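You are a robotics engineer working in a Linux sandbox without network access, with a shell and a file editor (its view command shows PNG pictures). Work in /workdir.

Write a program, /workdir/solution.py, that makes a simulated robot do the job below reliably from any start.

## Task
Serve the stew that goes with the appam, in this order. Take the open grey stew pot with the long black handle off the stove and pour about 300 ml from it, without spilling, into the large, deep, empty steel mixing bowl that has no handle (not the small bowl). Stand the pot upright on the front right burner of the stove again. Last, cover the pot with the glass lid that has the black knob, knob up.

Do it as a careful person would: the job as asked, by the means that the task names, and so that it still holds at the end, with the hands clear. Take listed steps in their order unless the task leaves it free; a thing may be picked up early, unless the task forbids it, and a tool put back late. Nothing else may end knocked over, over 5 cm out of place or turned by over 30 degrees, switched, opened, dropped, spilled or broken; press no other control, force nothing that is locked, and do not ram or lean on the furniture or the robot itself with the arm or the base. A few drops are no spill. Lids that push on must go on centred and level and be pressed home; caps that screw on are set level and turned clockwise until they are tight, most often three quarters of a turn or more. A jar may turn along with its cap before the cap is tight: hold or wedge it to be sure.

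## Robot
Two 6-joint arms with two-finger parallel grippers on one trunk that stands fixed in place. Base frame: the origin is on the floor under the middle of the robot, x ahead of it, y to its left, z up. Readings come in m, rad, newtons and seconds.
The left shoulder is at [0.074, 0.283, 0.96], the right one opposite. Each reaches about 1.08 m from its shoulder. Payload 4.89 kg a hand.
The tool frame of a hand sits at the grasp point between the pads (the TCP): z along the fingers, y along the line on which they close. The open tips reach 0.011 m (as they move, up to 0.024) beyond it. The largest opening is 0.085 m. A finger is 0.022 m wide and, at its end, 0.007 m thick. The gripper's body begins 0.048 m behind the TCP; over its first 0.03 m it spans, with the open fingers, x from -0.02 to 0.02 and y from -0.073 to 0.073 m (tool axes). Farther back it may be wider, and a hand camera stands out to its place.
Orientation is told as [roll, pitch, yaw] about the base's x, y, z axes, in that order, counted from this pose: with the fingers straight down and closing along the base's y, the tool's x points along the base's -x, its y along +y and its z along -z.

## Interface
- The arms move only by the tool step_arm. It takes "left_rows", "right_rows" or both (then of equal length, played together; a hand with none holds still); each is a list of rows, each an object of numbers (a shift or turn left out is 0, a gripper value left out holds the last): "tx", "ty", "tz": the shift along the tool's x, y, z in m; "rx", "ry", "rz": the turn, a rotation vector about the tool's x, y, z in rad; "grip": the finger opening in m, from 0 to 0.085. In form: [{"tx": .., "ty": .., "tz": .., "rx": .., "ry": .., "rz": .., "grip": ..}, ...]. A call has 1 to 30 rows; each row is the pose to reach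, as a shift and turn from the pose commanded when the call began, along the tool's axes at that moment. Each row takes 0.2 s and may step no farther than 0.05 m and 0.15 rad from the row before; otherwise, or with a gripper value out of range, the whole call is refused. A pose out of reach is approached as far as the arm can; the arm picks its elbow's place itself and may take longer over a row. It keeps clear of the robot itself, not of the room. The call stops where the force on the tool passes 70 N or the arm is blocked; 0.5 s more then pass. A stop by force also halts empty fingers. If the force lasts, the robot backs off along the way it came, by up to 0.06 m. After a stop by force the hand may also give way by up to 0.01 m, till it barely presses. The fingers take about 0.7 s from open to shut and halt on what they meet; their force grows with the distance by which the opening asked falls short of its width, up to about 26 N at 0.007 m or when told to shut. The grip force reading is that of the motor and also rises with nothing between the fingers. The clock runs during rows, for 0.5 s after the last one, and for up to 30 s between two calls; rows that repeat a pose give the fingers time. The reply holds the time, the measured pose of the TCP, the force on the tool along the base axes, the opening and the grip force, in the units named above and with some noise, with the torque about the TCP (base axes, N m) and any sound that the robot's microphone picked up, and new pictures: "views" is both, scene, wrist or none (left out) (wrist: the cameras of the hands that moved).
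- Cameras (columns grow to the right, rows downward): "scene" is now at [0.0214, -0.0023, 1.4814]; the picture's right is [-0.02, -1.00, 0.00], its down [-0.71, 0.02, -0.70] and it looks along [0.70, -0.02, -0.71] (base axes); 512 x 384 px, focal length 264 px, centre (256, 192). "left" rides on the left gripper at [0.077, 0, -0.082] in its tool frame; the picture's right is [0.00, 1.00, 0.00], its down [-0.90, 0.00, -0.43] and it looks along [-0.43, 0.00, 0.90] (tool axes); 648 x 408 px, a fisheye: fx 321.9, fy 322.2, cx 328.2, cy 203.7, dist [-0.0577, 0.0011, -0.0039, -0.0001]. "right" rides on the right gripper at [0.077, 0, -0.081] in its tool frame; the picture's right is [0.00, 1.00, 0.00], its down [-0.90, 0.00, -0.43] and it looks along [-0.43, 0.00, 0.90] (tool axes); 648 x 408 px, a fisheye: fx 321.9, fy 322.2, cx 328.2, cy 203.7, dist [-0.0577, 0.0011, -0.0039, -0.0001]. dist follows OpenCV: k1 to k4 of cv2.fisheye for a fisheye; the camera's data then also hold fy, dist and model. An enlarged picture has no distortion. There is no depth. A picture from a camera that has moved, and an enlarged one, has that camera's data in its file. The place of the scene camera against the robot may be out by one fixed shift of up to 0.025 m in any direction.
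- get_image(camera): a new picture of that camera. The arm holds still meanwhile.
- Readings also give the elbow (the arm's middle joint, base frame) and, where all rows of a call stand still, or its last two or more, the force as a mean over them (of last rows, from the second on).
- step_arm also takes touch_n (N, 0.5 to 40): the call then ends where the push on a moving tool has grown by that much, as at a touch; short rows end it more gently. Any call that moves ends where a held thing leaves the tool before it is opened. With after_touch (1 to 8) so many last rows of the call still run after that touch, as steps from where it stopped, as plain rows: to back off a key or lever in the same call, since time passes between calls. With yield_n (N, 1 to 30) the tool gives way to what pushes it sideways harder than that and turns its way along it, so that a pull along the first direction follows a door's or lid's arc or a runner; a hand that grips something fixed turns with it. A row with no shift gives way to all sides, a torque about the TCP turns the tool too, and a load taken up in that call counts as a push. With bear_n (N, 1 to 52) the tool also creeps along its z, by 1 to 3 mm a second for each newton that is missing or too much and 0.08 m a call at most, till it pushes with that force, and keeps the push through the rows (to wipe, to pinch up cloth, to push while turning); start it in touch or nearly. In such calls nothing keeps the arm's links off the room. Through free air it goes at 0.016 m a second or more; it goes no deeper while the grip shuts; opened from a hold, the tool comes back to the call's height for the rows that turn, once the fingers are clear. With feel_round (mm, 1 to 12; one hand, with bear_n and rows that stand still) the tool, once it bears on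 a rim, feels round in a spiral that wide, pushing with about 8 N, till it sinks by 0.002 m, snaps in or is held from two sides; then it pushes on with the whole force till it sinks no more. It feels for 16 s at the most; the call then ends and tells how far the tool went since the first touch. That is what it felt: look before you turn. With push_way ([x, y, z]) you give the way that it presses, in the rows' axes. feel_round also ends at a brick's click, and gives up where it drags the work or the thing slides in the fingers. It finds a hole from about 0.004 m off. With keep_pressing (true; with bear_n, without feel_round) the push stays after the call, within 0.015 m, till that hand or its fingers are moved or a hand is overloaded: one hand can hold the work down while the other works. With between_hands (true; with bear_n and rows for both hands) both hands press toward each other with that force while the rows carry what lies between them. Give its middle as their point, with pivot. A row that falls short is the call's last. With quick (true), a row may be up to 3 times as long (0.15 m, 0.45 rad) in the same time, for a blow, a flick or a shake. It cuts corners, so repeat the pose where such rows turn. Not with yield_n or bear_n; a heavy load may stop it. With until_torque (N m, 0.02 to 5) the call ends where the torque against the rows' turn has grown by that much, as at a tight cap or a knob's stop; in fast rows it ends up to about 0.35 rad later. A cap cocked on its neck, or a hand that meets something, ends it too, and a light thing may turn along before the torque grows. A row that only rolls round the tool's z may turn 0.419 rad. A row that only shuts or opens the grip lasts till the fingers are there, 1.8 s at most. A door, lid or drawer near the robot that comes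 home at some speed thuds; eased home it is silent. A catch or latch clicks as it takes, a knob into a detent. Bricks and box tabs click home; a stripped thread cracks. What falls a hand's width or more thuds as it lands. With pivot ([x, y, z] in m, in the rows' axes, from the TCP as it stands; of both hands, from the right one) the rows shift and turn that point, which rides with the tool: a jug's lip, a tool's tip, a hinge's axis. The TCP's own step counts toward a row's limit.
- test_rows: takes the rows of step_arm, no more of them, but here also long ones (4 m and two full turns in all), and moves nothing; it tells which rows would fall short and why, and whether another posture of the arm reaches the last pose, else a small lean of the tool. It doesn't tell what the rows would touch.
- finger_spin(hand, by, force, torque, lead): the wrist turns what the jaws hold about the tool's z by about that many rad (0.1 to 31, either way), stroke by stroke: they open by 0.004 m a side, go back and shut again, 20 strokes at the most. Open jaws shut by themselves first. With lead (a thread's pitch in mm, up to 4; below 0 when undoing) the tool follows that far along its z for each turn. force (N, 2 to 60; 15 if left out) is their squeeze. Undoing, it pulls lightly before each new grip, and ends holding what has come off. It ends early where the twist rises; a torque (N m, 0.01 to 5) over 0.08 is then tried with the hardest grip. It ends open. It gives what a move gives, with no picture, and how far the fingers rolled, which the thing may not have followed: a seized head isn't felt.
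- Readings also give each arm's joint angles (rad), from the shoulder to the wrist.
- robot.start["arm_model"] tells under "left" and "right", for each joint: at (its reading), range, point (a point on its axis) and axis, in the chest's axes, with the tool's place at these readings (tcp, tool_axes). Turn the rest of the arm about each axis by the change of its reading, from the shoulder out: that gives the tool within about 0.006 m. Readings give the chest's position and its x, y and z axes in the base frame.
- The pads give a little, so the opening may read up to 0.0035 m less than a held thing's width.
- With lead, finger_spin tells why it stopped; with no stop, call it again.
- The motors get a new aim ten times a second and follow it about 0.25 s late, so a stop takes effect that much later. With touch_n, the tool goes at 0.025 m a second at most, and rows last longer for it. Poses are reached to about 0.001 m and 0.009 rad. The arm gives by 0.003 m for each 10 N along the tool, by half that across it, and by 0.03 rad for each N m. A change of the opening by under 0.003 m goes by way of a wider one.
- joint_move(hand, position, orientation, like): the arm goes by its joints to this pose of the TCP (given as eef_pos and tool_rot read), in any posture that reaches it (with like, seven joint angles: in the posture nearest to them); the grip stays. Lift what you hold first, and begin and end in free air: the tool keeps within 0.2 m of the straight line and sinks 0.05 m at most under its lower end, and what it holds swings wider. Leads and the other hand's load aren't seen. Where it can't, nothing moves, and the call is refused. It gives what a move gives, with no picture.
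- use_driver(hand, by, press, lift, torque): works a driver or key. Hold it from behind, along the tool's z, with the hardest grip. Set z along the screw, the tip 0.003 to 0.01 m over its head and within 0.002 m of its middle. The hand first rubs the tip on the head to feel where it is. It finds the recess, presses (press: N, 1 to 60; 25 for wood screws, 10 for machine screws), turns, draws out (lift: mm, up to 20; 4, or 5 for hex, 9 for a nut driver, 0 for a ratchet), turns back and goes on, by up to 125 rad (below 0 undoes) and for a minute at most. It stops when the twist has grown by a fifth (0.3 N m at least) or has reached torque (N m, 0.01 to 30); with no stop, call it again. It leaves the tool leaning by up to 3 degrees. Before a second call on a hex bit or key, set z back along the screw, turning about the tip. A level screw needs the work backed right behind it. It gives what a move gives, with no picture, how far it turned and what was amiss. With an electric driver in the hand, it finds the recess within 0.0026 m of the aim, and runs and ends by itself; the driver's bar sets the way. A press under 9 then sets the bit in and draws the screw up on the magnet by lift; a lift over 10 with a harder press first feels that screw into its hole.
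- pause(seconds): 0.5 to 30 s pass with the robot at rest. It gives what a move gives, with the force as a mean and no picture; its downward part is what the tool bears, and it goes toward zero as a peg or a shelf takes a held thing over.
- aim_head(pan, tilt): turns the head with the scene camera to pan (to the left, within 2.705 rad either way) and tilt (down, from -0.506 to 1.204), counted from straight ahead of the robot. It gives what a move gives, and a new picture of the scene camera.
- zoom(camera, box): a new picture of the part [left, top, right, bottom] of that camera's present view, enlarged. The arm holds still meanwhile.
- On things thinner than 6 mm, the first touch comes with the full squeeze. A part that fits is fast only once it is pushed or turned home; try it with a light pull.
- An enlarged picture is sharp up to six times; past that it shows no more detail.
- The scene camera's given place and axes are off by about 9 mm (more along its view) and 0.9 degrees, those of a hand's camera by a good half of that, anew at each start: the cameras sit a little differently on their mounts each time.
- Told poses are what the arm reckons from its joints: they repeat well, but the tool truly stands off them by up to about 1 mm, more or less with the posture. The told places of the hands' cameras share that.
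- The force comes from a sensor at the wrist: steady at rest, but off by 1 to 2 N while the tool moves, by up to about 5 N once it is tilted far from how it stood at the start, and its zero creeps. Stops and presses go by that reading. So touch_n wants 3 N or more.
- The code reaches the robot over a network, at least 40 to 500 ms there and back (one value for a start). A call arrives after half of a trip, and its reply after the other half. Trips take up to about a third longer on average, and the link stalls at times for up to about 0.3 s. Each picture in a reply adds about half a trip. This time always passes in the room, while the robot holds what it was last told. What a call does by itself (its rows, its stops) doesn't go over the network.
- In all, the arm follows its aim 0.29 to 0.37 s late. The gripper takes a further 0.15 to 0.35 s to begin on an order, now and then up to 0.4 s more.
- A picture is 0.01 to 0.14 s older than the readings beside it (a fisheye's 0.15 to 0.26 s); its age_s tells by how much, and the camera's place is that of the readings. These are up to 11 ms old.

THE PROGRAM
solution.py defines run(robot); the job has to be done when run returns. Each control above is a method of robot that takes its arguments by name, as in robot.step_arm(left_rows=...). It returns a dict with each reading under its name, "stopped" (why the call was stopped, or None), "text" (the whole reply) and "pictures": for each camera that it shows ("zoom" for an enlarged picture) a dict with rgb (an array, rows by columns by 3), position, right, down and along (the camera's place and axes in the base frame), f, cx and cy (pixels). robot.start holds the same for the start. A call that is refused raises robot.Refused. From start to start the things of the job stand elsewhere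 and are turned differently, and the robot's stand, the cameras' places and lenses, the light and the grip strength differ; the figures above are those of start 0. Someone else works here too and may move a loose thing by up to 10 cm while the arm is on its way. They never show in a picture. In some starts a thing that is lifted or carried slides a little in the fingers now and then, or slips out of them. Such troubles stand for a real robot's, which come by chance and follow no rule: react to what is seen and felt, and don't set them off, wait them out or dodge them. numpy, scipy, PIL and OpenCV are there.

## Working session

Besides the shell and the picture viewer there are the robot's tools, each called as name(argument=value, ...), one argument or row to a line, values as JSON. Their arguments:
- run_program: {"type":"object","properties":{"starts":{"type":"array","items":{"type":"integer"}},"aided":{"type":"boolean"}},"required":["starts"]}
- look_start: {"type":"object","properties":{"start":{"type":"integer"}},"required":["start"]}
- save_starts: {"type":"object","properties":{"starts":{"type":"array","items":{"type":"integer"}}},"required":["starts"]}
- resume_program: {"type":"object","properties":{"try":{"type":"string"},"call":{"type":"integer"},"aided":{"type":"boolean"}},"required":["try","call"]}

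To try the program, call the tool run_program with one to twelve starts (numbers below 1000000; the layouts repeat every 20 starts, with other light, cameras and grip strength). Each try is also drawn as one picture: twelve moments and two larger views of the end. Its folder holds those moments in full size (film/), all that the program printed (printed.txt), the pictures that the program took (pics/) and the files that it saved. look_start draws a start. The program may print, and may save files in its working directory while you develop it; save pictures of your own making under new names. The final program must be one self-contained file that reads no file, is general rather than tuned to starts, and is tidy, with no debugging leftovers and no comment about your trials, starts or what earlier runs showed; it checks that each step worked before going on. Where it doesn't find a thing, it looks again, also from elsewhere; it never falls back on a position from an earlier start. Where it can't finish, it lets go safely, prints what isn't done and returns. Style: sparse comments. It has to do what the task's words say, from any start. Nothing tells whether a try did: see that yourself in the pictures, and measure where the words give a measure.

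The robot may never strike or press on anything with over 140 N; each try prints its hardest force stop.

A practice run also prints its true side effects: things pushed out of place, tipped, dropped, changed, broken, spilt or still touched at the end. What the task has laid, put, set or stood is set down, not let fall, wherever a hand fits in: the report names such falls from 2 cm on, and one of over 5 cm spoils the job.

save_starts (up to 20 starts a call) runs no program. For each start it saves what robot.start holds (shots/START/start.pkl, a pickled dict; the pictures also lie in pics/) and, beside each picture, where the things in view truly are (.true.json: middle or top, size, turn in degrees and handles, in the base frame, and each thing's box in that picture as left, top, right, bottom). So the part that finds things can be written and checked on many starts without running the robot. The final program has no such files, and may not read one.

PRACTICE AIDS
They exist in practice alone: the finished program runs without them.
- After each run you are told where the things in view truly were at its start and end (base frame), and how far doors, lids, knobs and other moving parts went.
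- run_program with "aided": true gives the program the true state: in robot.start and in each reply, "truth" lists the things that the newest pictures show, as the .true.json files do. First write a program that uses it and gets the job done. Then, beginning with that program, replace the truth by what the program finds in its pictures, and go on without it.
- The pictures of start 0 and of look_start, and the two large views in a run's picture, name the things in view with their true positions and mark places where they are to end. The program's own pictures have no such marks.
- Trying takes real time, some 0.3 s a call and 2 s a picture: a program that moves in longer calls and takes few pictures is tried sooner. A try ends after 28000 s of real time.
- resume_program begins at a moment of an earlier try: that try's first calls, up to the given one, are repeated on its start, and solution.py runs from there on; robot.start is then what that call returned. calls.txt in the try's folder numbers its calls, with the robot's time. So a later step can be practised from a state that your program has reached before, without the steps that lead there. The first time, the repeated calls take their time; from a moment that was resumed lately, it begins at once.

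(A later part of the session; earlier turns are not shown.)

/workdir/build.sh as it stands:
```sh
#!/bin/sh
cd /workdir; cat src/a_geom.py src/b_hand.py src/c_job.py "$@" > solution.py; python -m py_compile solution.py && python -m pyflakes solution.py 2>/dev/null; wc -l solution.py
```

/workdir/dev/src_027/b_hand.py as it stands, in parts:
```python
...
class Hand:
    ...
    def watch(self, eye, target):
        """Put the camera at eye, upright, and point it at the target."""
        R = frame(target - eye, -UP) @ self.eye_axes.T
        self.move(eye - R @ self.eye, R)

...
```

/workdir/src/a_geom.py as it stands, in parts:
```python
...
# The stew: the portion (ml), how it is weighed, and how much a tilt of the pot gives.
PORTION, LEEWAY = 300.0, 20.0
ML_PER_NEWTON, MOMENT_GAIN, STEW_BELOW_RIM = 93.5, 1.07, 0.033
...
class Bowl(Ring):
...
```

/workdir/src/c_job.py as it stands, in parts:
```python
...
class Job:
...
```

View /workdir/runs/028_start44/film.png

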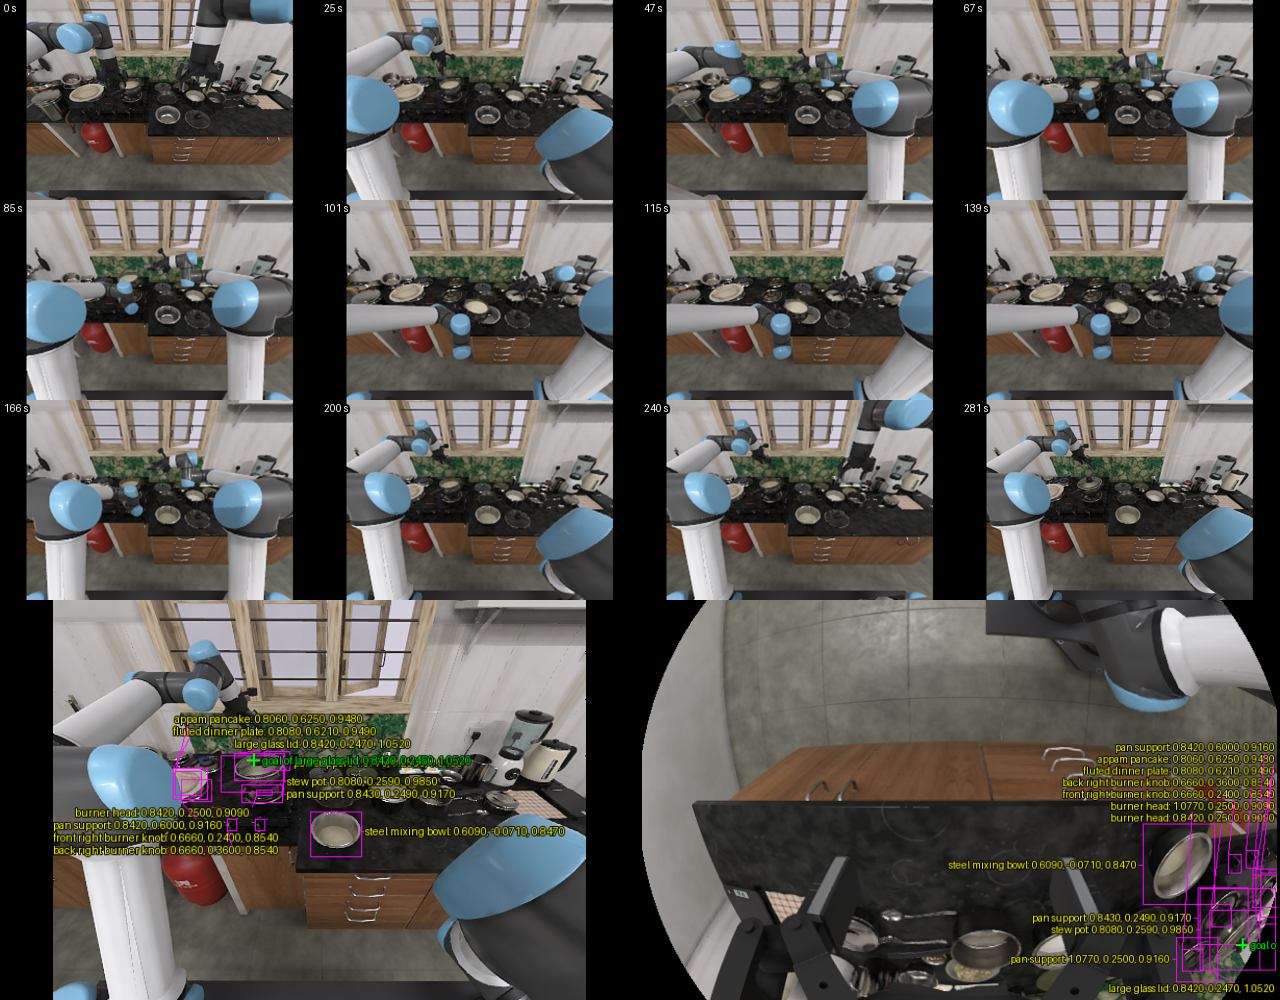

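```bash
cd /workdir; python dev/level.py runs/028_*; ls runs/028_start44/film; tail -60 runs/028_start44/calls.txt | cut -c1-200
```

```text
runs/028_start40 depth 30.3 -> 42.6 mm (seen 1.00 0.98)  level says 293 ml, weighing says ['310']
runs/028_start41 depth 27.9 -> 40.6 mm (seen 1.00 0.99)  level says 298 ml, weighing says ['292']
runs/028_start42 depth 29.9 -> 42.6 mm (seen 1.00 0.99)  level says 302 ml, weighing says ['306']
runs/028_start43 depth 27.9 -> 38.9 mm (seen 1.00 0.98)  level says 256 ml, weighing says ['280']
runs/028_start44 depth 29.0 -> 41.4 mm (seen 1.00 0.97)  level says 293 ml, weighing says ['301']
runs/028_start45 depth 28.8 -> 40.1 mm (seen 1.00 0.99)  level says 265 ml, weighing says ['312']
00_0s.png
01_25s.png
02_47s.png
03_67s.png
04_85s.png
05_101s.png
06_115s.png
07_139s.png
08_166s.png
09_200s.png
10_240s.png
11_281s.png
105 179.4 s step_arm
106 180.9 s step_arm
107 182.1 s joint_move
108 183.7 s joint_move
109 185.2 s joint_move
110 186.7 s joint_move
111 188.1 s joint_move
112 189.4 s joint_move
113 190.9 s joint_move
114 192.2 s joint_move
115 194.1 s joint_move
116 195.0 s step_arm
117 200.2 s step_arm
118 200.2 s get_image
119 203.6 s step_arm
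120 203.7 s get_image
121 206.3 s step_arm
122 206.4 s get_image
123 210.1 s step_arm
124 214.2 s step_arm
125 214.3 s test_rows
126 215.4 s step_arm
127 215.5 s get_image
128 216.9 s pause
129 218.0 s pause
130 219.1 s step_arm
131 221.2 s step_arm
132 223.5 s step_arm
133 225.6 s step_arm
134 226.7 s pause
135 227.8 s pause
136 230.1 s step_arm
137 232.0 s step_arm
138 232.9 s step_arm
139 236.8 s step_arm
140 236.9 s get_image
141 240.1 s step_arm
142 240.2 s get_image
143 242.9 s step_arm
144 243.0 s get_image
145 247.5 s step_arm
146 251.4 s step_arm
147 251.5 s test_rows
148 252.6 s step_arm
149 252.7 s get_image
150 254.1 s pause
151 255.2 s pause
152 256.3 s step_arm
153 258.4 s step_arm
154 260.8 s step_arm
155 262.3 s step_arm
156 263.4 s pause
157 264.4 s pause
158 271.1 s step_arm
159 274.8 s step_arm
160 276.5 s step_arm
161 277.6 s step_arm
162 279.5 s step_arm
163 280.4 s step_arm
164 280.5 s get_image
```

```bash
cd /workdir && sed -i 's/^PORTION, LEEWAY = 300.0, 20.0/PORTION, LEEWAY = 300.0, 10.0/' src/a_geom.py && ./build.sh && grep -n "LEEWAY" solution.py && cp solution.py dev/final_029.py
```

```text
897 solution.py
19:PORTION, LEEWAY = 300.0, 10.0
515:        return self.poured > PORTION - LEEWAY
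```

run_program(
  starts=[46,47,48,49,50,51,52,53,54,55],
)

```text
start 46: the program ran to its end; ended at 265 s after 142 calls; force stops 0; side effects: none; picture: runs/029_start46/film.png
truly, at the start (base frame, m): stew pot middle [0.743, 0.354, 0.985], turned -90.0 degrees; steel mixing bowl middle [0.612, 0.011, 0.847], turned -3.0 degrees; large glass lid middle [0.532, -0.29, 0.829], turned 102.0 degrees
truly, at the end (base frame, m): stew pot middle [0.756, 0.359, 0.985], turned -89.0 degrees; steel mixing bowl middle [0.612, 0.011, 0.847], turned -3.0 degrees; large glass lid middle [0.788, 0.348, 1.052], turned 154.0 degrees; pan support middle [0.792, 0.35, 0.917], turned -44.0 degrees; burner head middle [0.792, 0.35, 0.909], turned 48.0 degrees; pan support middle [1.027, 0.35, 0.916], turned -60.0 degrees; burner head middle [1.027, 0.35, 0.909], turned 0.0 degrees; front right burner knob middle [0.616, 0.34, 0.854], turned to 0.0 degrees (shut 0.0, open 150.0); back right burner knob middle [0.616, 0.46, 0.854], turned to 0.0 degrees (shut 0.0, open 150.0); fluted dinner plate middle [0.758, 0.721, 0.949], turned -90.0 degrees; appam pancake middle [0.756, 0.725, 0.948]; pan support middle [0.792, 0.7, 0.916], turned -70.0 degrees; back left burner knob middle [0.616, 0.59, 0.854], turned to 150.0 degrees (shut 0.0, open 150.0)
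truly, parts that move: front right burner knob turns from 0 (shut) to 150 (open) degrees: 0 at the start, 0 to 0 on the way, 0 at the end; back right burner knob turns from 0 (shut) to 150 (open) degrees: 0 at the start, 0 to 0 on the way, 0 at the end; back left burner knob turns from 0 (shut) to 150 (open) degrees: 150 at the start, 150 to 150 on the way, 150 at the end; front left burner knob turns from 0 (shut) to 150 (open) degrees: 0 at the start, 0 to 0 on the way, 0 at the end; top drawer slides from 0 (shut) to 475 (open) mm: 0 at the start, 0 to 0 on the way, 0 at the end; second drawer slides from 0 (shut) to 475 (open) mm: 0 at the start, 0 to 0 on the way, 0 at the end
Done: about 313 ml served, the pot is back on its burner and covered.

start 47: the program ran to its end; ended at 365 s after 222 calls; force stops 0; side effects: none; picture: runs/029_start47/film.png
truly, at the start (base frame, m): stew pot middle [0.793, 0.254, 0.985], turned -90.0 degrees; steel mixing bowl middle [0.61, -0.057, 0.847], turned -42.0 degrees; large glass lid middle [0.631, -0.431, 0.829], turned 174.0 degrees
truly, at the end (base frame, m): stew pot middle [0.81, 0.264, 0.985], turned -100.0 degrees; steel mixing bowl middle [0.61, -0.057, 0.847], turned -42.0 degrees; large glass lid middle [0.847, 0.245, 1.051], turned -141.0 degrees; pan support middle [0.843, 0.248, 0.917], turned -43.0 degrees; burner head middle [0.842, 0.25, 0.909], turned 48.0 degrees; pan support middle [1.077, 0.25, 0.916], turned -60.0 degrees; burner head middle [1.077, 0.25, 0.909], turned 0.0 degrees; front right burner knob middle [0.666, 0.24, 0.854], turned to 0.0 degrees (shut 0.0, open 150.0); back right burner knob middle [0.666, 0.36, 0.854], turned to 0.0 degrees (shut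 0.0, open 150.0); fluted dinner plate middle [0.808, 0.621, 0.949], turned -90.0 degrees; appam pancake middle [0.806, 0.625, 0.948]; pan support middle [0.842, 0.6, 0.916], turned -70.0 degrees
truly, parts that move: front right burner knob turns from 0 (shut) to 150 (open) degrees: 0 at the start, 0 to 0 on the way, 0 at the end; back right burner knob turns from 0 (shut) to 150 (open) degrees: 0 at the start, 0 to 0 on the way, 0 at the end; back left burner knob turns from 0 (shut) to 150 (open) degrees: 150 at the start, 150 to 150 on the way, 150 at the end; front left burner knob turns from 0 (shut) to 150 (open) degrees: 0 at the start, 0 to 0 on the way, 0 at the end; top drawer slides from 0 (shut) to 475 (open) mm: 0 at the start, 0 to 0 on the way, 0 at the end; second drawer slides from 0 (shut) to 475 (open) mm: 0 at the start, 0 to 0 on the way, 0 at the end
Trouble: the lid's knob was missed
Trouble: right hand: stopped in row 8 (right hand): the held thing left the tool; the commanded pose is now the measured one
Done: about 291 ml served, the pot is back on its burner and covered.

start 48: the program ran to its end; ended at 269 s after 158 calls; force stops 0; side effects: none; picture: runs/029_start48/film.png
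truly, at the start (base frame, m): stew pot middle [0.793, 0.304, 0.985], turned -90.0 degrees; steel mixing bowl middle [0.619, -0.044, 0.847], turned 87.0 degrees; large glass lid middle [0.603, -0.271, 0.829], turned -95.0 degrees; back right burner knob middle [0.666, 0.41, 0.854], turned to 0.0 degrees (shut 0.0, open 150.0); front right burner knob middle [0.666, 0.29, 0.854], turned to 0.0 degrees (shut 0.0, open 150.0); back left burner knob middle [0.666, 0.54, 0.854], turned to 150.0 degrees (shut 0.0, open 150.0); pan support middle [0.842, 0.3, 0.917], turned -44.0 degrees; fluted dinner plate middle [0.808, 0.671, 0.949], turned -90.0 degrees; front left burner knob middle [0.666, 0.66, 0.854], turned to 0.0 degrees (shut 0.0, open 150.0); appam pancake middle [0.806, 0.675, 0.948]
truly, at the end (base frame, m): stew pot middle [0.808, 0.31, 0.985], turned -90.0 degrees; steel mixing bowl middle [0.619, -0.044, 0.847], turned 87.0 degrees; large glass lid middle [0.842, 0.298, 1.052], turned -52.0 degrees; pan support middle [0.842, 0.3, 0.917], turned -44.0 degrees; burner head middle [0.842, 0.3, 0.909], turned 48.0 degrees; pan support middle [1.077, 0.3, 0.916], turned -60.0 degrees; burner head middle [1.077, 0.3, 0.909], turned 0.0 degrees; front right burner knob middle [0.666, 0.29, 0.854], turned to 0.0 degrees (shut 0.0, open 150.0); back right burner knob middle [0.666, 0.41, 0.854], turned to 0.0 degrees (shut 0.0, open 150.0); fluted dinner plate middle [0.808, 0.671, 0.949], turned -90.0 degrees; appam pancake middle [0.806, 0.675, 0.948]; pan support middle [0.842, 0.65, 0.916], turned -70.0 degrees; back left burner knob middle [0.666, 0.54, 0.854], turned to 150.0 degrees (shut 0.0, open 150.0)
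truly, parts that move: back right burner knob turns from 0 (shut) to 150 (open) degrees: 0 at the start, 0 to 0 on the way, 0 at the end; front right burner knob turns from 0 (shut) to 150 (open) degrees: 0 at the start, 0 to 0 on the way, 0 at the end; back left burner knob turns from 0 (shut) to 150 (open) degrees: 150 at the start, 150 to 150 on the way, 150 at the end; front left burner knob turns from 0 (shut) to 150 (open) degrees: 0 at the start, 0 to 0 on the way, 0 at the end; top drawer slides from 0 (shut) to 475 (open) mm: 0 at the start, 0 to 0 on the way, 0 at the end; second drawer slides from 0 (shut) to 475 (open) mm: 0 at the start, 0 to 0 on the way, 0 at the end
Done: about 310 ml served, the pot is back on its burner and covered.

start 49: the program ran to its end; ended at 380 s after 204 calls; force stops 0; side effects: none; picture: runs/029_start49/film.png
truly, at the start (base frame, m): stew pot middle [0.743, 0.304, 0.985], turned -90.0 degrees; steel mixing bowl middle [0.566, 0.016, 0.847], turned 177.0 degrees; large glass lid middle [0.532, -0.256, 0.829], turned 87.0 degrees
truly, at the end (base frame, m): stew pot middle [0.755, 0.308, 0.985], turned -89.0 degrees; steel mixing bowl middle [0.566, 0.016, 0.847], turned 177.0 degrees; large glass lid middle [0.79, 0.297, 1.052], turned 132.0 degrees; pan support middle [0.792, 0.3, 0.917], turned -44.0 degrees; burner head middle [0.792, 0.3, 0.909], turned 48.0 degrees; pan support middle [1.027, 0.3, 0.916], turned -60.0 degrees; burner head middle [1.027, 0.3, 0.909], turned 0.0 degrees; front right burner knob middle [0.616, 0.29, 0.854], turned to 0.0 degrees (shut 0.0, open 150.0); back right burner knob middle [0.616, 0.41, 0.854], turned to 0.0 degrees (shut 0.0, open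 150.0); fluted dinner plate middle [0.758, 0.671, 0.949], turned -90.0 degrees; back left burner knob middle [0.616, 0.54, 0.854], turned to 150.0 degrees (shut 0.0, open 150.0); appam pancake middle [0.756, 0.675, 0.948]; pan support middle [0.792, 0.65, 0.916], turned -70.0 degrees
truly, parts that move: front right burner knob turns from 0 (shut) to 150 (open) degrees: 0 at the start, 0 to 0 on the way, 0 at the end; back right burner knob turns from 0 (shut) to 150 (open) degrees: 0 at the start, 0 to 0 on the way, 0 at the end; back left burner knob turns from 0 (shut) to 150 (open) degrees: 150 at the start, 150 to 150 on the way, 150 at the end; front left burner knob turns from 0 (shut) to 150 (open) degrees: 0 at the start, 0 to 0 on the way, 0 at the end; top drawer slides from 0 (shut) to 475 (open) mm: 0 at the start, 0 to 0 on the way, 0 at the end; second drawer slides from 0 (shut) to 475 (open) mm: 0 at the start, 0 to 0 on the way, 0 at the end
Trouble: the pot's handle wasn't gripped well
Done: about 304 ml served, the pot is back on its burner and covered.

start 50: the program ran to its end; ended at 300 s after 179 calls; force stops 0; side effects: none; picture: runs/029_start50/film.png
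truly, at the start (base frame, m): stew pot middle [0.743, 0.255, 0.985], turned -90.0 degrees; steel mixing bowl middle [0.565, -0.088, 0.847], turned -142.0 degrees; large glass lid middle [0.551, -0.442, 0.829], turned -78.0 degrees; front right burner knob middle [0.616, 0.24, 0.854], turned to 0.0 degrees (shut 0.0, open 150.0); back right burner knob middle [0.616, 0.36, 0.854], turned to 0.0 degrees (shut 0.0, open 150.0); pan support middle [0.792, 0.25, 0.917], turned -44.0 degrees; back left burner knob middle [0.616, 0.49, 0.854], turned to 150.0 degrees (shut 0.0, open 150.0)
truly, at the end (base frame, m): stew pot middle [0.756, 0.257, 0.985], turned -89.0 degrees; steel mixing bowl middle [0.565, -0.088, 0.847], turned -142.0 degrees; large glass lid middle [0.791, 0.244, 1.052], turned -33.0 degrees; pan support middle [0.793, 0.248, 0.917], turned -43.0 degrees; burner head middle [0.792, 0.25, 0.909], turned 48.0 degrees; pan support middle [1.027, 0.25, 0.916], turned -60.0 degrees; burner head middle [1.027, 0.25, 0.909], turned 0.0 degrees; front right burner knob middle [0.616, 0.24, 0.854], turned to 0.0 degrees (shut 0.0, open 150.0); back right burner knob middle [0.616, 0.36, 0.854], turned to 0.0 degrees (shut 0.0, open 150.0); fluted dinner plate middle [0.758, 0.621, 0.949], turned -90.0 degrees
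truly, parts that move: front right burner knob turns from 0 (shut) to 150 (open) degrees: 0 at the start, 0 to 0 on the way, 0 at the end; back right burner knob turns from 0 (shut) to 150 (open) degrees: 0 at the start, 0 to 0 on the way, 0 at the end; back left burner knob turns from 0 (shut) to 150 (open) degrees: 150 at the start, 150 to 150 on the way, 150 at the end; front left burner knob turns from 0 (shut) to 150 (open) degrees: 0 at the start, 0 to 0 on the way, 0 at the end; top drawer slides from 0 (shut) to 475 (open) mm: 0 at the start, 0 to 0 on the way, 0 at the end; second drawer slides from 0 (shut) to 475 (open) mm: 0 at the start, 0 to 0 on the way, 0 at the end
Done: about 324 ml served, the pot is back on its burner and covered.

start 51: the program ran to its end; ended at 268 s after 162 calls; force stops 0; side effects: none; picture: runs/029_start51/film.png
truly, at the start (base frame, m): stew pot middle [0.743, 0.305, 0.985], turned -90.0 degrees; steel mixing bowl middle [0.529, -0.115, 0.847], turned 176.0 degrees; large glass lid middle [0.554, -0.424, 0.829], turned 164.0 degrees
truly, at the end (base frame, m): stew pot middle [0.758, 0.31, 0.985], turned -91.0 degrees; steel mixing bowl middle [0.529, -0.115, 0.847], turned 176.0 degrees; large glass lid middle [0.795, 0.298, 1.052], turned -147.0 degrees; pan support middle [0.791, 0.301, 0.917], turned -44.0 degrees; burner head middle [0.792, 0.3, 0.909], turned 48.0 degrees; pan support middle [1.027, 0.3, 0.916], turned -60.0 degrees; burner head middle [1.027, 0.3, 0.909], turned 0.0 degrees; front right burner knob middle [0.616, 0.29, 0.854], turned to 0.0 degrees (shut 0.0, open 150.0); back right burner knob middle [0.616, 0.41, 0.854], turned to 0.0 degrees (shut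 0.0, open 150.0); fluted dinner plate middle [0.758, 0.671, 0.949], turned -90.0 degrees; appam pancake middle [0.756, 0.675, 0.948]; pan support middle [0.792, 0.65, 0.916], turned -70.0 degrees; back left burner knob middle [0.616, 0.54, 0.854], turned to 150.0 degrees (shut 0.0, open 150.0); burner head middle [0.792, 0.65, 0.909], turned -30.0 degrees
truly, parts that move: front right burner knob turns from 0 (shut) to 150 (open) degrees: 0 at the start, 0 to 0 on the way, 0 at the end; back right burner knob turns from 0 (shut) to 150 (open) degrees: 0 at the start, 0 to 0 on the way, 0 at the end; back left burner knob turns from 0 (shut) to 150 (open) degrees: 150 at the start, 150 to 150 on the way, 150 at the end; front left burner knob turns from 0 (shut) to 150 (open) degrees: 0 at the start, 0 to 0 on the way, 0 at the end; top drawer slides from 0 (shut) to 475 (open) mm: 0 at the start, 0 to 0 on the way, 0 at the end; second drawer slides from 0 (shut) to 475 (open) mm: 0 at the start, 0 to 0 on the way, 0 at the end
Done: about 290 ml served, the pot is back on its burner and covered.

start 52: the program ran to its end; ended at 274 s after 158 calls; force stops 0; side effects: none; picture: runs/029_start52/film.png
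truly, at the start (base frame, m): stew pot middle [0.693, 0.354, 0.985], turned -90.0 degrees; steel mixing bowl middle [0.509, 0.049, 0.847], turned 168.0 degrees; large glass lid middle [0.514, -0.362, 0.829], turned 11.0 degrees; front right burner knob middle [0.566, 0.34, 0.854], turned to 0.0 degrees (shut 0.0, open 150.0); back right burner knob middle [0.566, 0.46, 0.854], turned to 0.0 degrees (shut 0.0, open 150.0)
truly, at the end (base frame, m): stew pot middle [0.708, 0.358, 0.985], turned -90.0 degrees; steel mixing bowl middle [0.509, 0.049, 0.847], turned 168.0 degrees; large glass lid middle [0.742, 0.349, 1.051], turned 66.0 degrees; pan support middle [0.744, 0.348, 0.917], turned -43.0 degrees; burner head middle [0.742, 0.35, 0.909], turned 48.0 degrees; pan support middle [0.977, 0.35, 0.916], turned -60.0 degrees; burner head middle [0.977, 0.35, 0.909], turned 0.0 degrees; front right burner knob middle [0.566, 0.34, 0.854], turned to 0.0 degrees (shut 0.0, open 150.0); back right burner knob middle [0.566, 0.46, 0.854], turned to 0.0 degrees (shut 0.0, open 150.0); fluted dinner plate middle [0.708, 0.721, 0.949], turned -90.0 degrees; appam pancake middle [0.706, 0.725, 0.948]; pan support middle [0.742, 0.7, 0.916], turned -70.0 degrees
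truly, parts that move: front right burner knob turns from 0 (shut) to 150 (open) degrees: 0 at the start, 0 to 0 on the way, 0 at the end; back right burner knob turns from 0 (shut) to 150 (open) degrees: 0 at the start, 0 to 0 on the way, 0 at the end; back left burner knob turns from 0 (shut) to 150 (open) degrees: 150 at the start, 150 to 150 on the way, 150 at the end; front left burner knob turns from 0 (shut) to 150 (open) degrees: 0 at the start, 0 to 0 on the way, 0 at the end; top drawer slides from 0 (shut) to 475 (open) mm: 0 at the start, 0 to 0 on the way, 0 at the end; second drawer slides from 0 (shut) to 475 (open) mm: 0 at the start, 0 to 0 on the way, 0 at the end
Done: about 326 ml served, the pot is back on its burner and covered.

start 53: the program ran to its end; ended at 282 s after 146 calls; force stops 0; side effects: none; picture: runs/029_start53/film.png
truly, at the start (base frame, m): stew pot middle [0.693, 0.354, 0.985], turned -90.0 degrees; steel mixing bowl middle [0.504, 0.027, 0.847], turned -44.0 degrees; large glass lid middle [0.499, -0.283, 0.829], turned 14.0 degrees; front right burner knob middle [0.566, 0.34, 0.854], turned to 0.0 degrees (shut 0.0, open 150.0); back right burner knob middle [0.566, 0.46, 0.854], turned to 0.0 degrees (shut 0.0, open 150.0)
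truly, at the end (base frame, m): stew pot middle [0.706, 0.36, 0.985], turned -90.0 degrees; steel mixing bowl middle [0.504, 0.027, 0.847], turned -44.0 degrees; front right burner top [0.742, 0.35, 0.941], turned -90.0 degrees; large glass lid middle [0.744, 0.348, 1.052], turned 61.0 degrees; pan support middle [0.741, 0.35, 0.917], turned -44.0 degrees; burner head middle [0.742, 0.35, 0.909], turned 48.0 degrees; pan support middle [0.977, 0.35, 0.916], turned -60.0 degrees; burner head middle [0.977, 0.35, 0.909], turned 0.0 degrees; front right burner knob middle [0.566, 0.34, 0.854], turned to 0.0 degrees (shut 0.0, open 150.0); back right burner knob middle [0.566, 0.46, 0.854], turned to 0.0 degrees (shut 0.0, open 150.0); fluted dinner plate middle [0.708, 0.721, 0.949], turned -90.0 degrees; appam pancake middle [0.706, 0.725, 0.948]; pan support middle [0.742, 0.7, 0.916], turned -70.0 degrees; back left burner knob middle [0.566, 0.59, 0.854], turned to 150.0 degrees (shut 0.0, open 150.0); burner head middle [0.742, 0.7, 0.909], turned -30.0 degrees
truly, parts that move: front right burner knob turns from 0 (shut) to 150 (open) degrees: 0 at the start, 0 to 0 on the way, 0 at the end; back right burner knob turns from 0 (shut) to 150 (open) degrees: 0 at the start, 0 to 0 on the way, 0 at the end; back left burner knob turns from 0 (shut) to 150 (open) degrees: 150 at the start, 150 to 150 on the way, 150 at the end; front left burner knob turns from 0 (shut) to 150 (open) degrees: 0 at the start, 0 to 0 on the way, 0 at the end; top drawer slides from 0 (shut) to 475 (open) mm: 0 at the start, 0 to 0 on the way, 0 at the end; second drawer slides from 0 (shut) to 475 (open) mm: 0 at the start, 0 to 0 on the way, 0 at the end
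Done: about 295 ml served, the pot is back on its burner and covered.

start 54: the program ran to its end; ended at 283 s after 160 calls; force stops 0; side effects: none; picture: runs/029_start54/film.png
truly, at the start (base frame, m): stew pot middle [0.743, 0.254, 0.985], turned -90.0 degrees; steel mixing bowl middle [0.541, -0.079, 0.847], turned -175.0 degrees; large glass lid middle [0.572, -0.392, 0.829], turned -100.0 degrees; front right burner knob middle [0.616, 0.24, 0.854], turned to 0.0 degrees (shut 0.0, open 150.0); back right burner knob middle [0.616, 0.36, 0.854], turned to 0.0 degrees (shut 0.0, open 150.0); pan support middle [0.792, 0.25, 0.917], turned -44.0 degrees
truly, at the end (base frame, m): stew pot middle [0.755, 0.259, 0.985], turned -90.0 degrees; steel mixing bowl middle [0.541, -0.079, 0.847], turned -175.0 degrees; large glass lid middle [0.793, 0.247, 1.052], turned -59.0 degrees; pan support middle [0.792, 0.25, 0.917], turned -44.0 degrees; burner head middle [0.792, 0.25, 0.909], turned 48.0 degrees; pan support middle [1.027, 0.25, 0.916], turned -60.0 degrees; burner head middle [1.027, 0.25, 0.909], turned 0.0 degrees; front right burner knob middle [0.616, 0.24, 0.854], turned to 0.0 degrees (shut 0.0, open 150.0); back right burner knob middle [0.616, 0.36, 0.854], turned to 0.0 degrees (shut 0.0, open 150.0); fluted dinner plate middle [0.758, 0.621, 0.949], turned -90.0 degrees
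truly, parts that move: front right burner knob turns from 0 (shut) to 150 (open) degrees: 0 at the start, 0 to 0 on the way, 0 at the end; back right burner knob turns from 0 (shut) to 150 (open) degrees: 0 at the start, 0 to 0 on the way, 0 at the end; back left burner knob turns from 0 (shut) to 150 (open) degrees: 150 at the start, 150 to 150 on the way, 150 at the end; front left burner knob turns from 0 (shut) to 150 (open) degrees: 0 at the start, 0 to 0 on the way, 0 at the end; top drawer slides from 0 (shut) to 475 (open) mm: 0 at the start, 0 to 0 on the way, 0 at the end; second drawer slides from 0 (shut) to 475 (open) mm: 0 at the start, 0 to 0 on the way, 0 at the end
Done: about 314 ml served, the pot is back on its burner and covered.

start 55: the program ran to its end; ended at 340 s after 193 calls; force stops 0; side effects: none; picture: runs/029_start55/film.png
truly, at the start (base frame, m): stew pot middle [0.743, 0.254, 0.985], turned -90.0 degrees; steel mixing bowl middle [0.571, -0.129, 0.847], turned 87.0 degrees; large glass lid middle [0.547, -0.566, 0.829], turned -47.0 degrees
truly, at the end (base frame, m): stew pot middle [0.758, 0.258, 0.985], turned -90.0 degrees; steel mixing bowl middle [0.571, -0.129, 0.847], turned 87.0 degrees; large glass lid middle [0.795, 0.247, 1.052], turned -7.0 degrees; pan support middle [0.793, 0.248, 0.917], turned -44.0 degrees; burner head middle [0.792, 0.25, 0.909], turned 48.0 degrees; pan support middle [1.027, 0.25, 0.916], turned -60.0 degrees; burner head middle [1.027, 0.25, 0.909], turned 0.0 degrees; front right burner knob middle [0.616, 0.24, 0.854], turned to 0.0 degrees (shut 0.0, open 150.0); back right burner knob middle [0.616, 0.36, 0.854], turned to 0.0 degrees (shut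 0.0, open 150.0); fluted dinner plate middle [0.758, 0.621, 0.949], turned -90.0 degrees; appam pancake middle [0.756, 0.625, 0.948]; pan support middle [0.792, 0.6, 0.916], turned -70.0 degrees
truly, parts that move: back right burner knob turns from 0 (shut) to 150 (open) degrees: 0 at the start, 0 to 0 on the way, 0 at the end; front right burner knob turns from 0 (shut) to 150 (open) degrees: 0 at the start, 0 to 0 on the way, 0 at the end; back left burner knob turns from 0 (shut) to 150 (open) degrees: 150 at the start, 150 to 150 on the way, 150 at the end; front left burner knob turns from 0 (shut) to 150 (open) degrees: 0 at the start, 0 to 0 on the way, 0 at the end; top drawer slides from 0 (shut) to 475 (open) mm: 0 at the start, 0 to 0 on the way, 0 at the end; second drawer slides from 0 (shut) to 475 (open) mm: 0 at the start, 0 to 0 on the way, 0 at the end
Trouble: left hand: stopped in row 13 (left hand): the held thing left the tool; the commanded pose is now the measured one
Done: about 301 ml served, the pot is back on its burner and covered.
```

```bash
cd /workdir; python dev/level.py runs/029_*; python - <<'E'
import cv2, glob, numpy as np
ims=[]
for r in sorted(glob.glob('runs/029_*')):
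    f=sorted(glob.glob(r+'/film/*.png'))[-1]
    im=cv2.imread(f); h,w=im.shape[:2]
    c=im[int(h*0.25):int(h*0.78), int(w*0.12):int(w*0.72)]
    c=cv2.resize(c,(460,305),interpolation=cv2.INTER_CUBIC)
    cv2.putText(c,r[-2:],(5,25),0,0.9,(0,255,255),2); ims.append(c)
while len(ims)%4: ims.append(0*ims[0])
cv2.imwrite('dev/ends_029.png',np.vstack([np.hstack(ims[i:i+4]) for i in range(0,len(ims),4)]))
E
ls runs/029_start55/pics | tail -30; ls runs/029_start47/pics | grep png | tail -30
```

```text
runs/029_start46 depth 30.1 -> 42.8 mm (seen 1.00 0.99)  level says 303 ml, weighing says ['313']
runs/029_start47 depth 28.9 -> 43.4 mm (seen 1.00 0.98)  level says 345 ml, weighing says ['291']
runs/029_start48 depth 29.3 -> 43.4 mm (seen 1.00 1.00)  level says 336 ml, weighing says ['310']
runs/029_start49 depth 31.3 -> 43.8 mm (seen 1.00 0.99)  level says 301 ml, weighing says ['304']
runs/029_start50 depth 31.2 -> 46.3 mm (seen 1.00 0.98)  level says 366 ml, weighing says ['324']
runs/029_start51 depth 30.0 -> 41.8 mm (seen 1.00 1.00)  level says 280 ml, weighing says ['290']
runs/029_start52 depth 28.0 -> 40.0 mm (seen 1.00 0.98)  level says 281 ml, weighing says ['326']
runs/029_start53 depth 27.8 -> 40.6 mm (seen 1.00 0.99)  level says 300 ml, weighing says ['295']
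runs/029_start54 depth 27.5 -> 40.6 mm (seen 1.00 0.99)  level says 307 ml, weighing says ['314']
runs/029_start55 depth 28.7 -> 40.6 mm (seen 1.00 0.99)  level says 280 ml, weighing says ['301']
128_zoom.json
128_zoom.png
145_left.json
145_left.png
147_right.json
147_right.png
149_right.json
149_right.png
153_right.json
153_right.png
170_right.json
170_right.png
173_right.json
173_right.png
178_left.json
178_left.png
181_left.json
181_left.png
197_left.json
197_left.png
199_right.json
199_right.png
201_right.json
201_right.png
207_left.json
207_left.png
210_left.json
210_left.png
227_left.json
227_left.png
061_zoom.png
063_right.png
074_right.png
075_zoom.png
085_zoom.png
095_right.png
096_zoom.png
105_zoom.png
115_right.png
116_zoom.png
126_zoom.png
133_zoom.png
138_zoom.png
148_zoom.png
164_left.png
167_right.png
169_right.png
173_right.png
184_left.png
187_right.png
189_right.png
193_right.png
209_left.png
211_right.png
213_right.png
217_right.png
234_right.png
236_right.png
241_left.png
258_left.png
```

View /workdir/dev/ends_029.png

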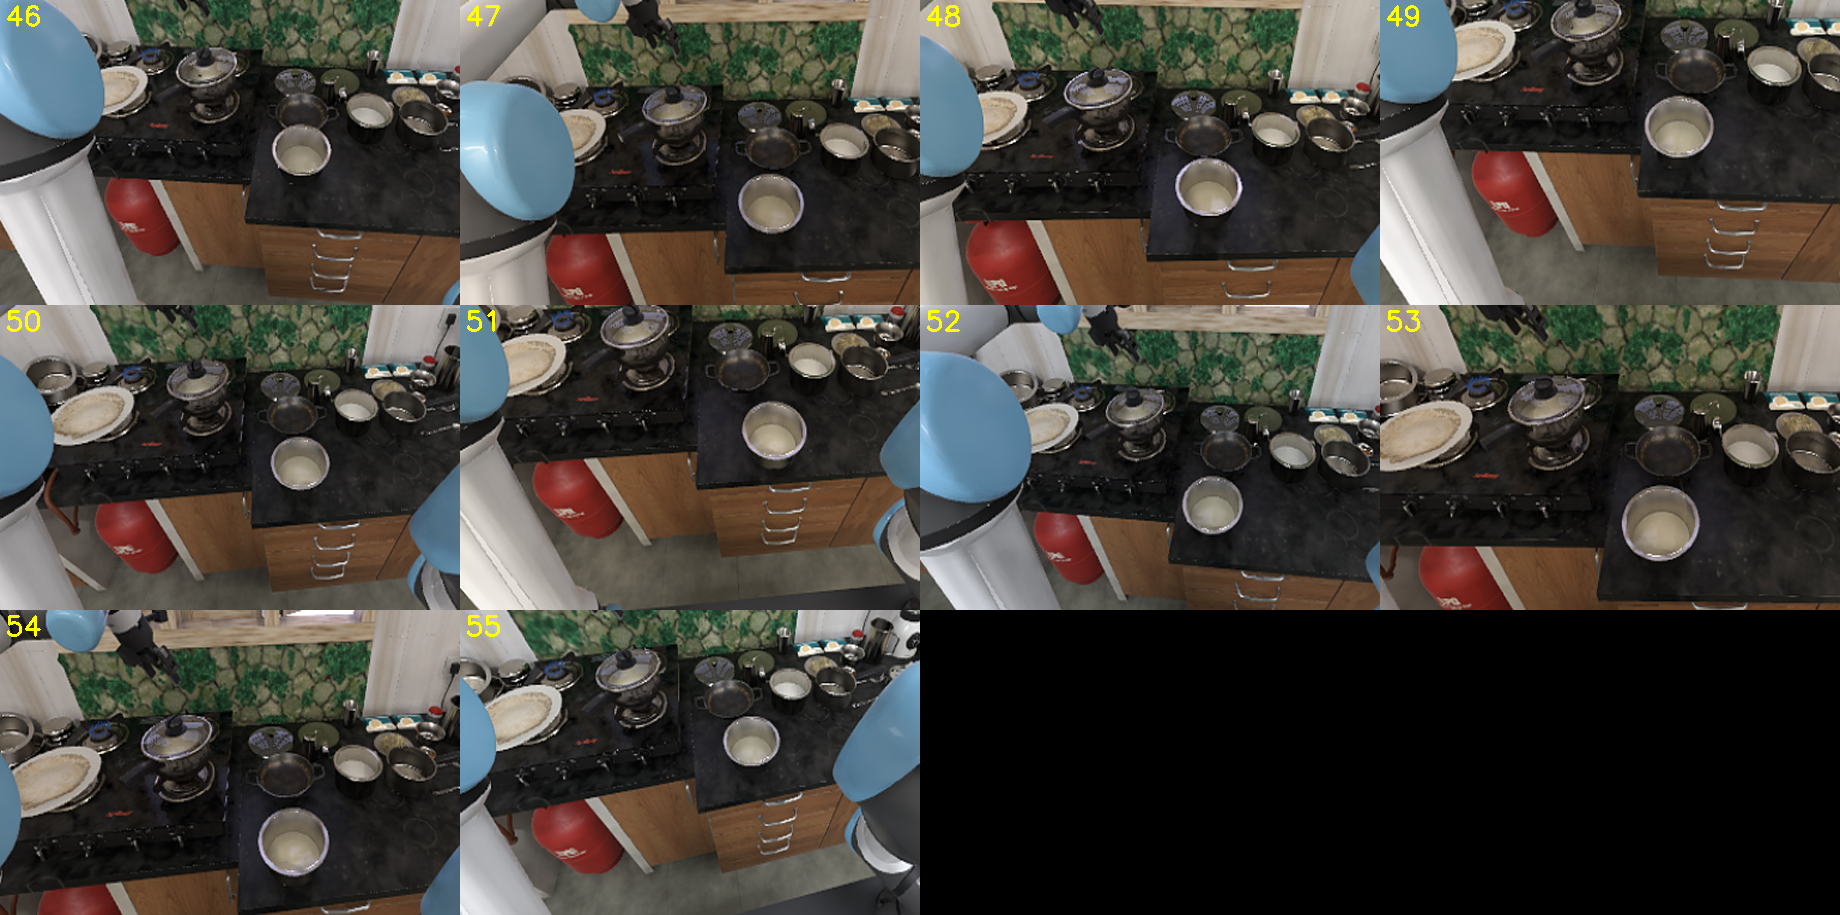

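```bash
cd /workdir && ls dev; ls runs | head -80 | tr '\n' ' '; echo; for r in runs/022* runs/023*; do echo == $r; tail -5 $r/printed.txt | cut -c1-250; done; diff runs/023_start21/solution.py runs/024_start22/solution.py | tail -60
```

```text
a_geom_polar.py
base.py
debug.py
dump.py
e1.py
e10.py
e11.py
e12.py
e13.py
e2.py
e20.py
e3.py
e4.py
e5.py
e6.py
e7.py
e8.py
e9.py
ends_029.png
faults.py
final_029.py
grid.py
level.py
lg.sh
mont.py
p2png.py
src_021
src_023
src_027
sum.sh
t_bowl.py
t_bowl2.py
t_burner.py
t_burner2.py
t_cover.py
t_handle.py
t_held.py
t_level.py
t_level2.py
t_level3.py
t_lid.py
t_lid2.py
t_lid3.py
t_pot.py
t_reach.py
t_see.py
t_see2.py
t_trace.py
t_w.py
tri.py
002_start0 003_start0 004_start0 005_start0 006_start0 007_start0 008_start0 009_start0 010_start0 011_start0 012_start0 013_start0 014_start0 015_start0 016_start0 017_start0 018_start0 019_start0 019_start3 020_start0 020_start1 020_start12 020_start15 020_start3 020_start4 020_start5 020_start8 021_start0 021_start15 021_start17 021_start5 022_start20 022_start21 022_start24 022_start28 023_start21 023_start24 023_start25 024_start22 024_start23 024_start27 024_start30 024_start31 024_start37 025_start27 026_start17 026_start23 026_start26 026_start27 026_start28 026_start29 027_start32 027_start33 027_start34 028_start40 028_start41 028_start42 028_start43 028_start44 028_start45 029_start46 029_start47 029_start48 029_start49 029_start50 029_start51 029_start52 029_start53 029_start54 029_start55 
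== runs/022_start20
Done: about 370 ml served, the pot is back on its burner and covered.
== runs/022_start21
Trouble: the pot's handle wasn't gripped well
Trouble: the pot's handle wasn't gripped well
Trouble: the pot's handle wasn't gripped well
Trouble: the pot's handle wasn't gripped well
Not done: pouring the stew, standing the pot on its burner, covering the pot
== runs/022_start24
Done: about 323 ml served, the pot is back on its burner and covered.
== runs/022_start28
Done: about 327 ml served, the pot is back on its burner and covered.
== runs/023_start21
    try: r = f(self, *a, **k)
             ~^^^^^^^^^^^^^^^
  File "solution.py", line 362, in play
    raise (Slip if 'left the tool' in why else Trouble)(f'{self.name} hand: {why}')
<run_path>.Trouble: right hand: a pose is out of reach
== runs/023_start24
    try: r = f(self, *a, **k)
             ~^^^^^^^^^^^^^^^
  File "solution.py", line 362, in play
    raise (Slip if 'left the tool' in why else Trouble)(f'{self.name} hand: {why}')
<run_path>.Trouble: right hand: a pose is out of reach
== runs/023_start25
    try: r = f(self, *a, **k)
             ~^^^^^^^^^^^^^^^
  File "solution.py", line 362, in play
    raise (Slip if 'left the tool' in why else Trouble)(f'{self.name} hand: {why}')
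<run_path>.Trouble: right hand: a pose is out of reach
>             self.poured += by_force if self.check_hold(slack=1.5) else by_moment
756c768
<             tilt += min((PORTION - self.poured - 28) / 22, 5)
---
>             self.tilt += np.clip((PORTION - self.poured - ML_AT_SAME_TILT) / ML_PER_DEGREE, 0.2, 5)
924,975c936
< 
< 
< def weigh(j, tag):
<     h = j.left
<     f = h.load(1.5); r = h.readings
<     extra = {k: v for k, v in r.items() if k.startswith('left_') and 'mean' in k}
<     p, R = h.pose(); t = j.hold.thing()
<     log('W', tag, r['clock'], round(float(f), 2), r['left_moment'], extra, (p * 1000).round(1).tolist(), (t.centre * 1000).round(1).tolist(), t.axes[:, 2].round(3).tolist())
< def level_cycles(j, tag):
<     p, R = j.hold.pose(j.burner + 0.04 * UP, j.pot.axes)
<     j.left.move(p, R, step=0.01, turn=0.03, gently=True)
<     for k in range(4):
<         j.left.play([(p + (-1) ** k * d * UP, R) for d in (0.004, 0.01, 0.01, 0.004, 0)])
<         weigh(j, tag)
< def shallow(j, tag):
<     h, c = j.left, j.pot.centre
<     for k, (dx, dz, lean) in enumerate(((-0.25, 0.015, 90), (-0.22, 0.06, 86), (-0.18, 0.085, 82))):
<         h.move(c + [dx, 0, 0.1], leaning(5, lean, 180)); h.move(c + [dx, 0, dz])
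<         _pickle.dump(h.look(c, 0.11), open(f'{tag}{k}.pkl', 'wb'))
< def bowl_views(j, tag):
<     c = j.bowl.centre
<     for k, eye in enumerate(([0, -0.02, 0.3], [0, -0.14, 0.26], [-0.14, -0.03, 0.26])):
<         j.right.watch(c + eye, c - 0.02 * UP) if k else j.right.move(c + [0.03, 0, 0.2], DOWN)
<         _pickle.dump(j.right.look(c - 0.02 * UP, 0.125), open(f'{tag}{k}.pkl', 'wb'))
<     j.right.move(c + [0, -0.1, 0.3], DOWN); j.right.move(RIGHT_REST, DOWN)
< def run(robot):
<     j = Job(robot); hand = j.left
<     j.bowl = j.search(Bowl, BOWL_Z)
<     j.right.move(RIGHT_REST, DOWN)
<     sights = j.pot_from_above()
<     hand.move(LEFT_REST, DOWN); hand.postures(WRIST_TURN)
<     j.measure_pot(sights)
<     shallow(j, 'pre')
<     j.take_pot()
<     level_cycles(j, 'level0')
<     yaw = j.carry_to_bowl()
<     weigh(j, 'arrive'); print(hand.readings['text'])
<     j.check_hold(slack=1.5)
<     ramp = (1 - np.cos(np.linspace(0, np.pi, 12)[1:])) / 2
<     def go(tilt, shares): hand.play([j.pouring(yaw, READY_TILT + s * (tilt - READY_TILT)) for s in shares])
<     for k in range(2): go(16, (0.3, 0.7, 1, 1, 0.7, 0.3, 0)); weigh(j, 'dry')
<     for tilt in (26, 31):
<         go(tilt, (*ramp, *[1] * 8, *ramp[-2::-1], 0)); weigh(j, tilt); weigh(j, 'same')
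<     for k in range(2): go(16, (0.3, 0.7, 1, 1, 0.7, 0.3, 0)); weigh(j, 'dry')
<     j.raise_pot()
<     hand.move(*j.hold.pose(j.burner + 0.05 * UP, j.pot.axes), step=0.025, turn=0.04, gently=True)
<     j.watch_stove(); j.check_hold()
<     level_cycles(j, 'level1')
<     j.return_pot()
<     shallow(j, 'post')
<     j.right.move(RIGHT_REST, DOWN)
<     bowl_views(j, 'bowl')
---
> _wrap(Job, 'weigh', lambda j, r: log('WEIGH', r, 'tilt', round(j.tilt, 2), 'poured', round(j.poured)))
```

```bash
cd /workdir && cat dev/t_w.py | head -60; echo ----; cat dev/t_level3.py | head -60; echo ---; grep -n "ML_PER" runs/0{18,19,20,21,22,23}_start*/solution.py | grep "= " | sort | awk -F: '{print $1, $3}' | uniq -f1 | head -20; ls runs/023_start21 | head -50; ls shots/0; cat shots/0/pics/*scene*.true.json 2>/dev/null | head -c 1500
```

```text
import re, sys, numpy as np, ast
for run in sys.argv[1:]:
    print(run)
    for l in open(run + '/log.txt'):
        if ' W ' not in l: continue
        t = l.split(); tag = t[2]
        v = [ast.literal_eval(x) for x in re.findall(r'\[[^\]]*\]', l)]
        M, F, p, c, n = map(np.array, v)
        arm = (c - p - 33 * n) / 1000; arm[2] = 0
        L = np.linalg.norm(arm); ax = np.cross(arm / L, [0, 0, -1.0])
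        print('  %-7s t %s F %.2f  M %.3f  lever %.4f  M/L %.2f' % (tag, t[3], -F[2], M @ ax, L, M @ ax / L))
----
import pickle, re, sys, glob
src = open('dev/t_level2.py').read().split('k = 0\nfor run')[0]
exec(src)
for run in sys.argv[1:]:
    L = open(run + '/log.txt').read()
    pots = [l for l in L.split('\n') if ' POT ' in l][0]
    v = [float(x) for x in re.findall(r'-?\d+\.?\d*', pots)]
    pot = Pot(np.array(v[1:4]) / 1000, rot(UP * np.radians(v[6])))
    res = {}
    for tag, d0, r0 in (('pre', 0.026, 0.081), ('post', 0.0385, 0.0868)):
        pics = [pickle.load(open(f'{run}/{tag}{k}.pkl', 'rb')) for k in range(3)]
        ps = [pot.find(p, tilt=0.03) for p in pics]
        views = [(pic, p.trace(pic, 0.001)[1]) for pic, p in zip(pics, ps)]
        joint, _ = ps[2].fit(views)
        print(run, tag, [round(p.seen, 2) for p in ps], joint.centre * 1000, joint.seen, joint.slope())
        extra = []
        if tag == 'pre':
            extra = [pickle.load(open(f, 'rb')) for f in sorted(glob.glob(run + '/p0[4-7]_left.pkl'))]
            extra = [p for p in extra if p.get('model') != 'fisheye']
        for use in (pics, pics[1:]):
            d, r, pts, e = fit(use, [joint] * len(use), d0, r0)
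            print('   d %.1f r %.1f n %s res %.2f' % (d * 1000, r * 1000, [len(p) for p in pts], e))
        for pic in pics:
            for rr in (r0 - 0.002, r0, r0 + 0.002): pass
        res[tag] = fit(pics, [joint] * 3, d0, r0)[:2]
    (d0, r0), (d1, r1) = res['pre'], res['post']
    print('  ml', np.pi * (d1 - d0) * (r0 * r0 + r0 * r1 + r1 * r1) / 3 * 1e6)
---
runs/021_start0/solution.py ML_PER_NEWTON = 99.0
runs/021_start0/solution.py             poured = (full - hand.load(2)) * ML_PER_NEWTON
runs/021_start15/solution.py ML_PER_NEWTON = 99.0
runs/021_start15/solution.py             poured = (full - hand.load(2)) * ML_PER_NEWTON
runs/021_start17/solution.py ML_PER_NEWTON = 99.0
runs/021_start17/solution.py             poured = (full - hand.load(2)) * ML_PER_NEWTON
runs/021_start5/solution.py ML_PER_NEWTON = 99.0
runs/021_start5/solution.py             poured = (full - hand.load(2)) * ML_PER_NEWTON
runs/022_start20/solution.py ML_PER_NEWTON = 99.0
runs/022_start20/solution.py             self.poured, before = self.poured + (before - after) * ML_PER_NEWTON, after
runs/022_start21/solution.py ML_PER_NEWTON = 99.0
runs/022_start21/solution.py             self.poured, before = self.poured + (before - after) * ML_PER_NEWTON, after
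runs/022_start24/solution.py ML_PER_NEWTON = 99.0
runs/022_start24/solution.py             self.poured, before = self.poured + (before - after) * ML_PER_NEWTON, after
runs/022_start28/solution.py ML_PER_NEWTON = 99.0
runs/022_start28/solution.py             self.poured, before = self.poured + (before - after) * ML_PER_NEWTON, after
runs/023_start21/solution.py ML_PER_NEWTON = 99.0
runs/023_start21/solution.py             self.poured, before = self.poured + (before - after) * ML_PER_NEWTON, after
runs/023_start24/solution.py ML_PER_NEWTON = 99.0
runs/023_start24/solution.py             self.poured, before = self.poured + (before - after) * ML_PER_NEWTON, after
bowl0.pkl
bowl1.pkl
calls.txt
film
film.png
log.txt
p01_right.pkl
p02_right.pkl
p03_left.pkl
p04_left.pkl
p05_left.pkl
p06_left.pkl
p07_left.pkl
p08_right.pkl
p09_left.pkl
p10_left.pkl
p11_left.pkl
p12_right.pkl
p13_right.pkl
p14_right.pkl
p15_right.pkl
p16_right.pkl
p17_right.pkl
p18_right.pkl
p19_right.pkl
p20_right.pkl
p21_right.pkl
p22_left.pkl
p23_left.pkl
p24_left.pkl
p25_right.pkl
p26_right.pkl
pics
post0.pkl
post1.pkl
post2.pkl
pre0.pkl
pre1.pkl
pre2.pkl
printed.txt
solution.py
pics
start.pkl
{"time_s": 0.0, "things": [{"name": "stew pot", "centre": [0.743, 0.354, 0.985], "size": [0.208, 0.254, 0.092], "yaw": -90.0, "tilt": 2, "foot_top_z": [0.936, 1.034], "box": [79, 109, 169, 159]}, {"name": "steel mixing bowl", "centre": [0.545, 0.046, 0.847], "size": [0.192, 0.187, 0.093], "yaw": 88.0, "tilt": 0, "foot_top_z": [0.8, 0.893], "box": [195, 182, 259, 239]}, {"name": "large glass lid", "centre": [0.531, -0.365, 0.829], "size": [0.206, 0.206, 0.057], "yaw": -78.0, "tilt": 0, "foot_top_z": [0.8, 0.857], "box": [324, 201, 389, 253]}, {"name": "front right burner knob", "centre": [0.616, 0.34, 0.854], "handles":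 [[0.607, 0.34, 0.854]], "moves": "turns", "axis": [-1.0, 0.0, 0.0], "pivot": [0.628, 0.34, 0.854], "now": 0.0, "shut_open": [0.0, 150.0], "box": [133, 190, 146, 204]}]}
```

```bash
cd /workdir && cat > dev/beside.py <<'E'


# ---- calibration only: pour beside the bowl, so that the report tells the true amount
_search = Job.search
Job.search = lambda j, kind, z: Bowl(_search(j, kind, z).centre + [0, -0.125, 0.035])
def _stays(j):
    j.right.watch(j.bowl.centre + [0, -0.19, 0.33], j.bowl.centre + [0, 0.05, 0.02]); return True
Job.bowl_stays = _stays
Job.cover_pot = lambda j: None
E
./build.sh dev/debug.py dev/beside.py
```

```text
946 solution.py
```

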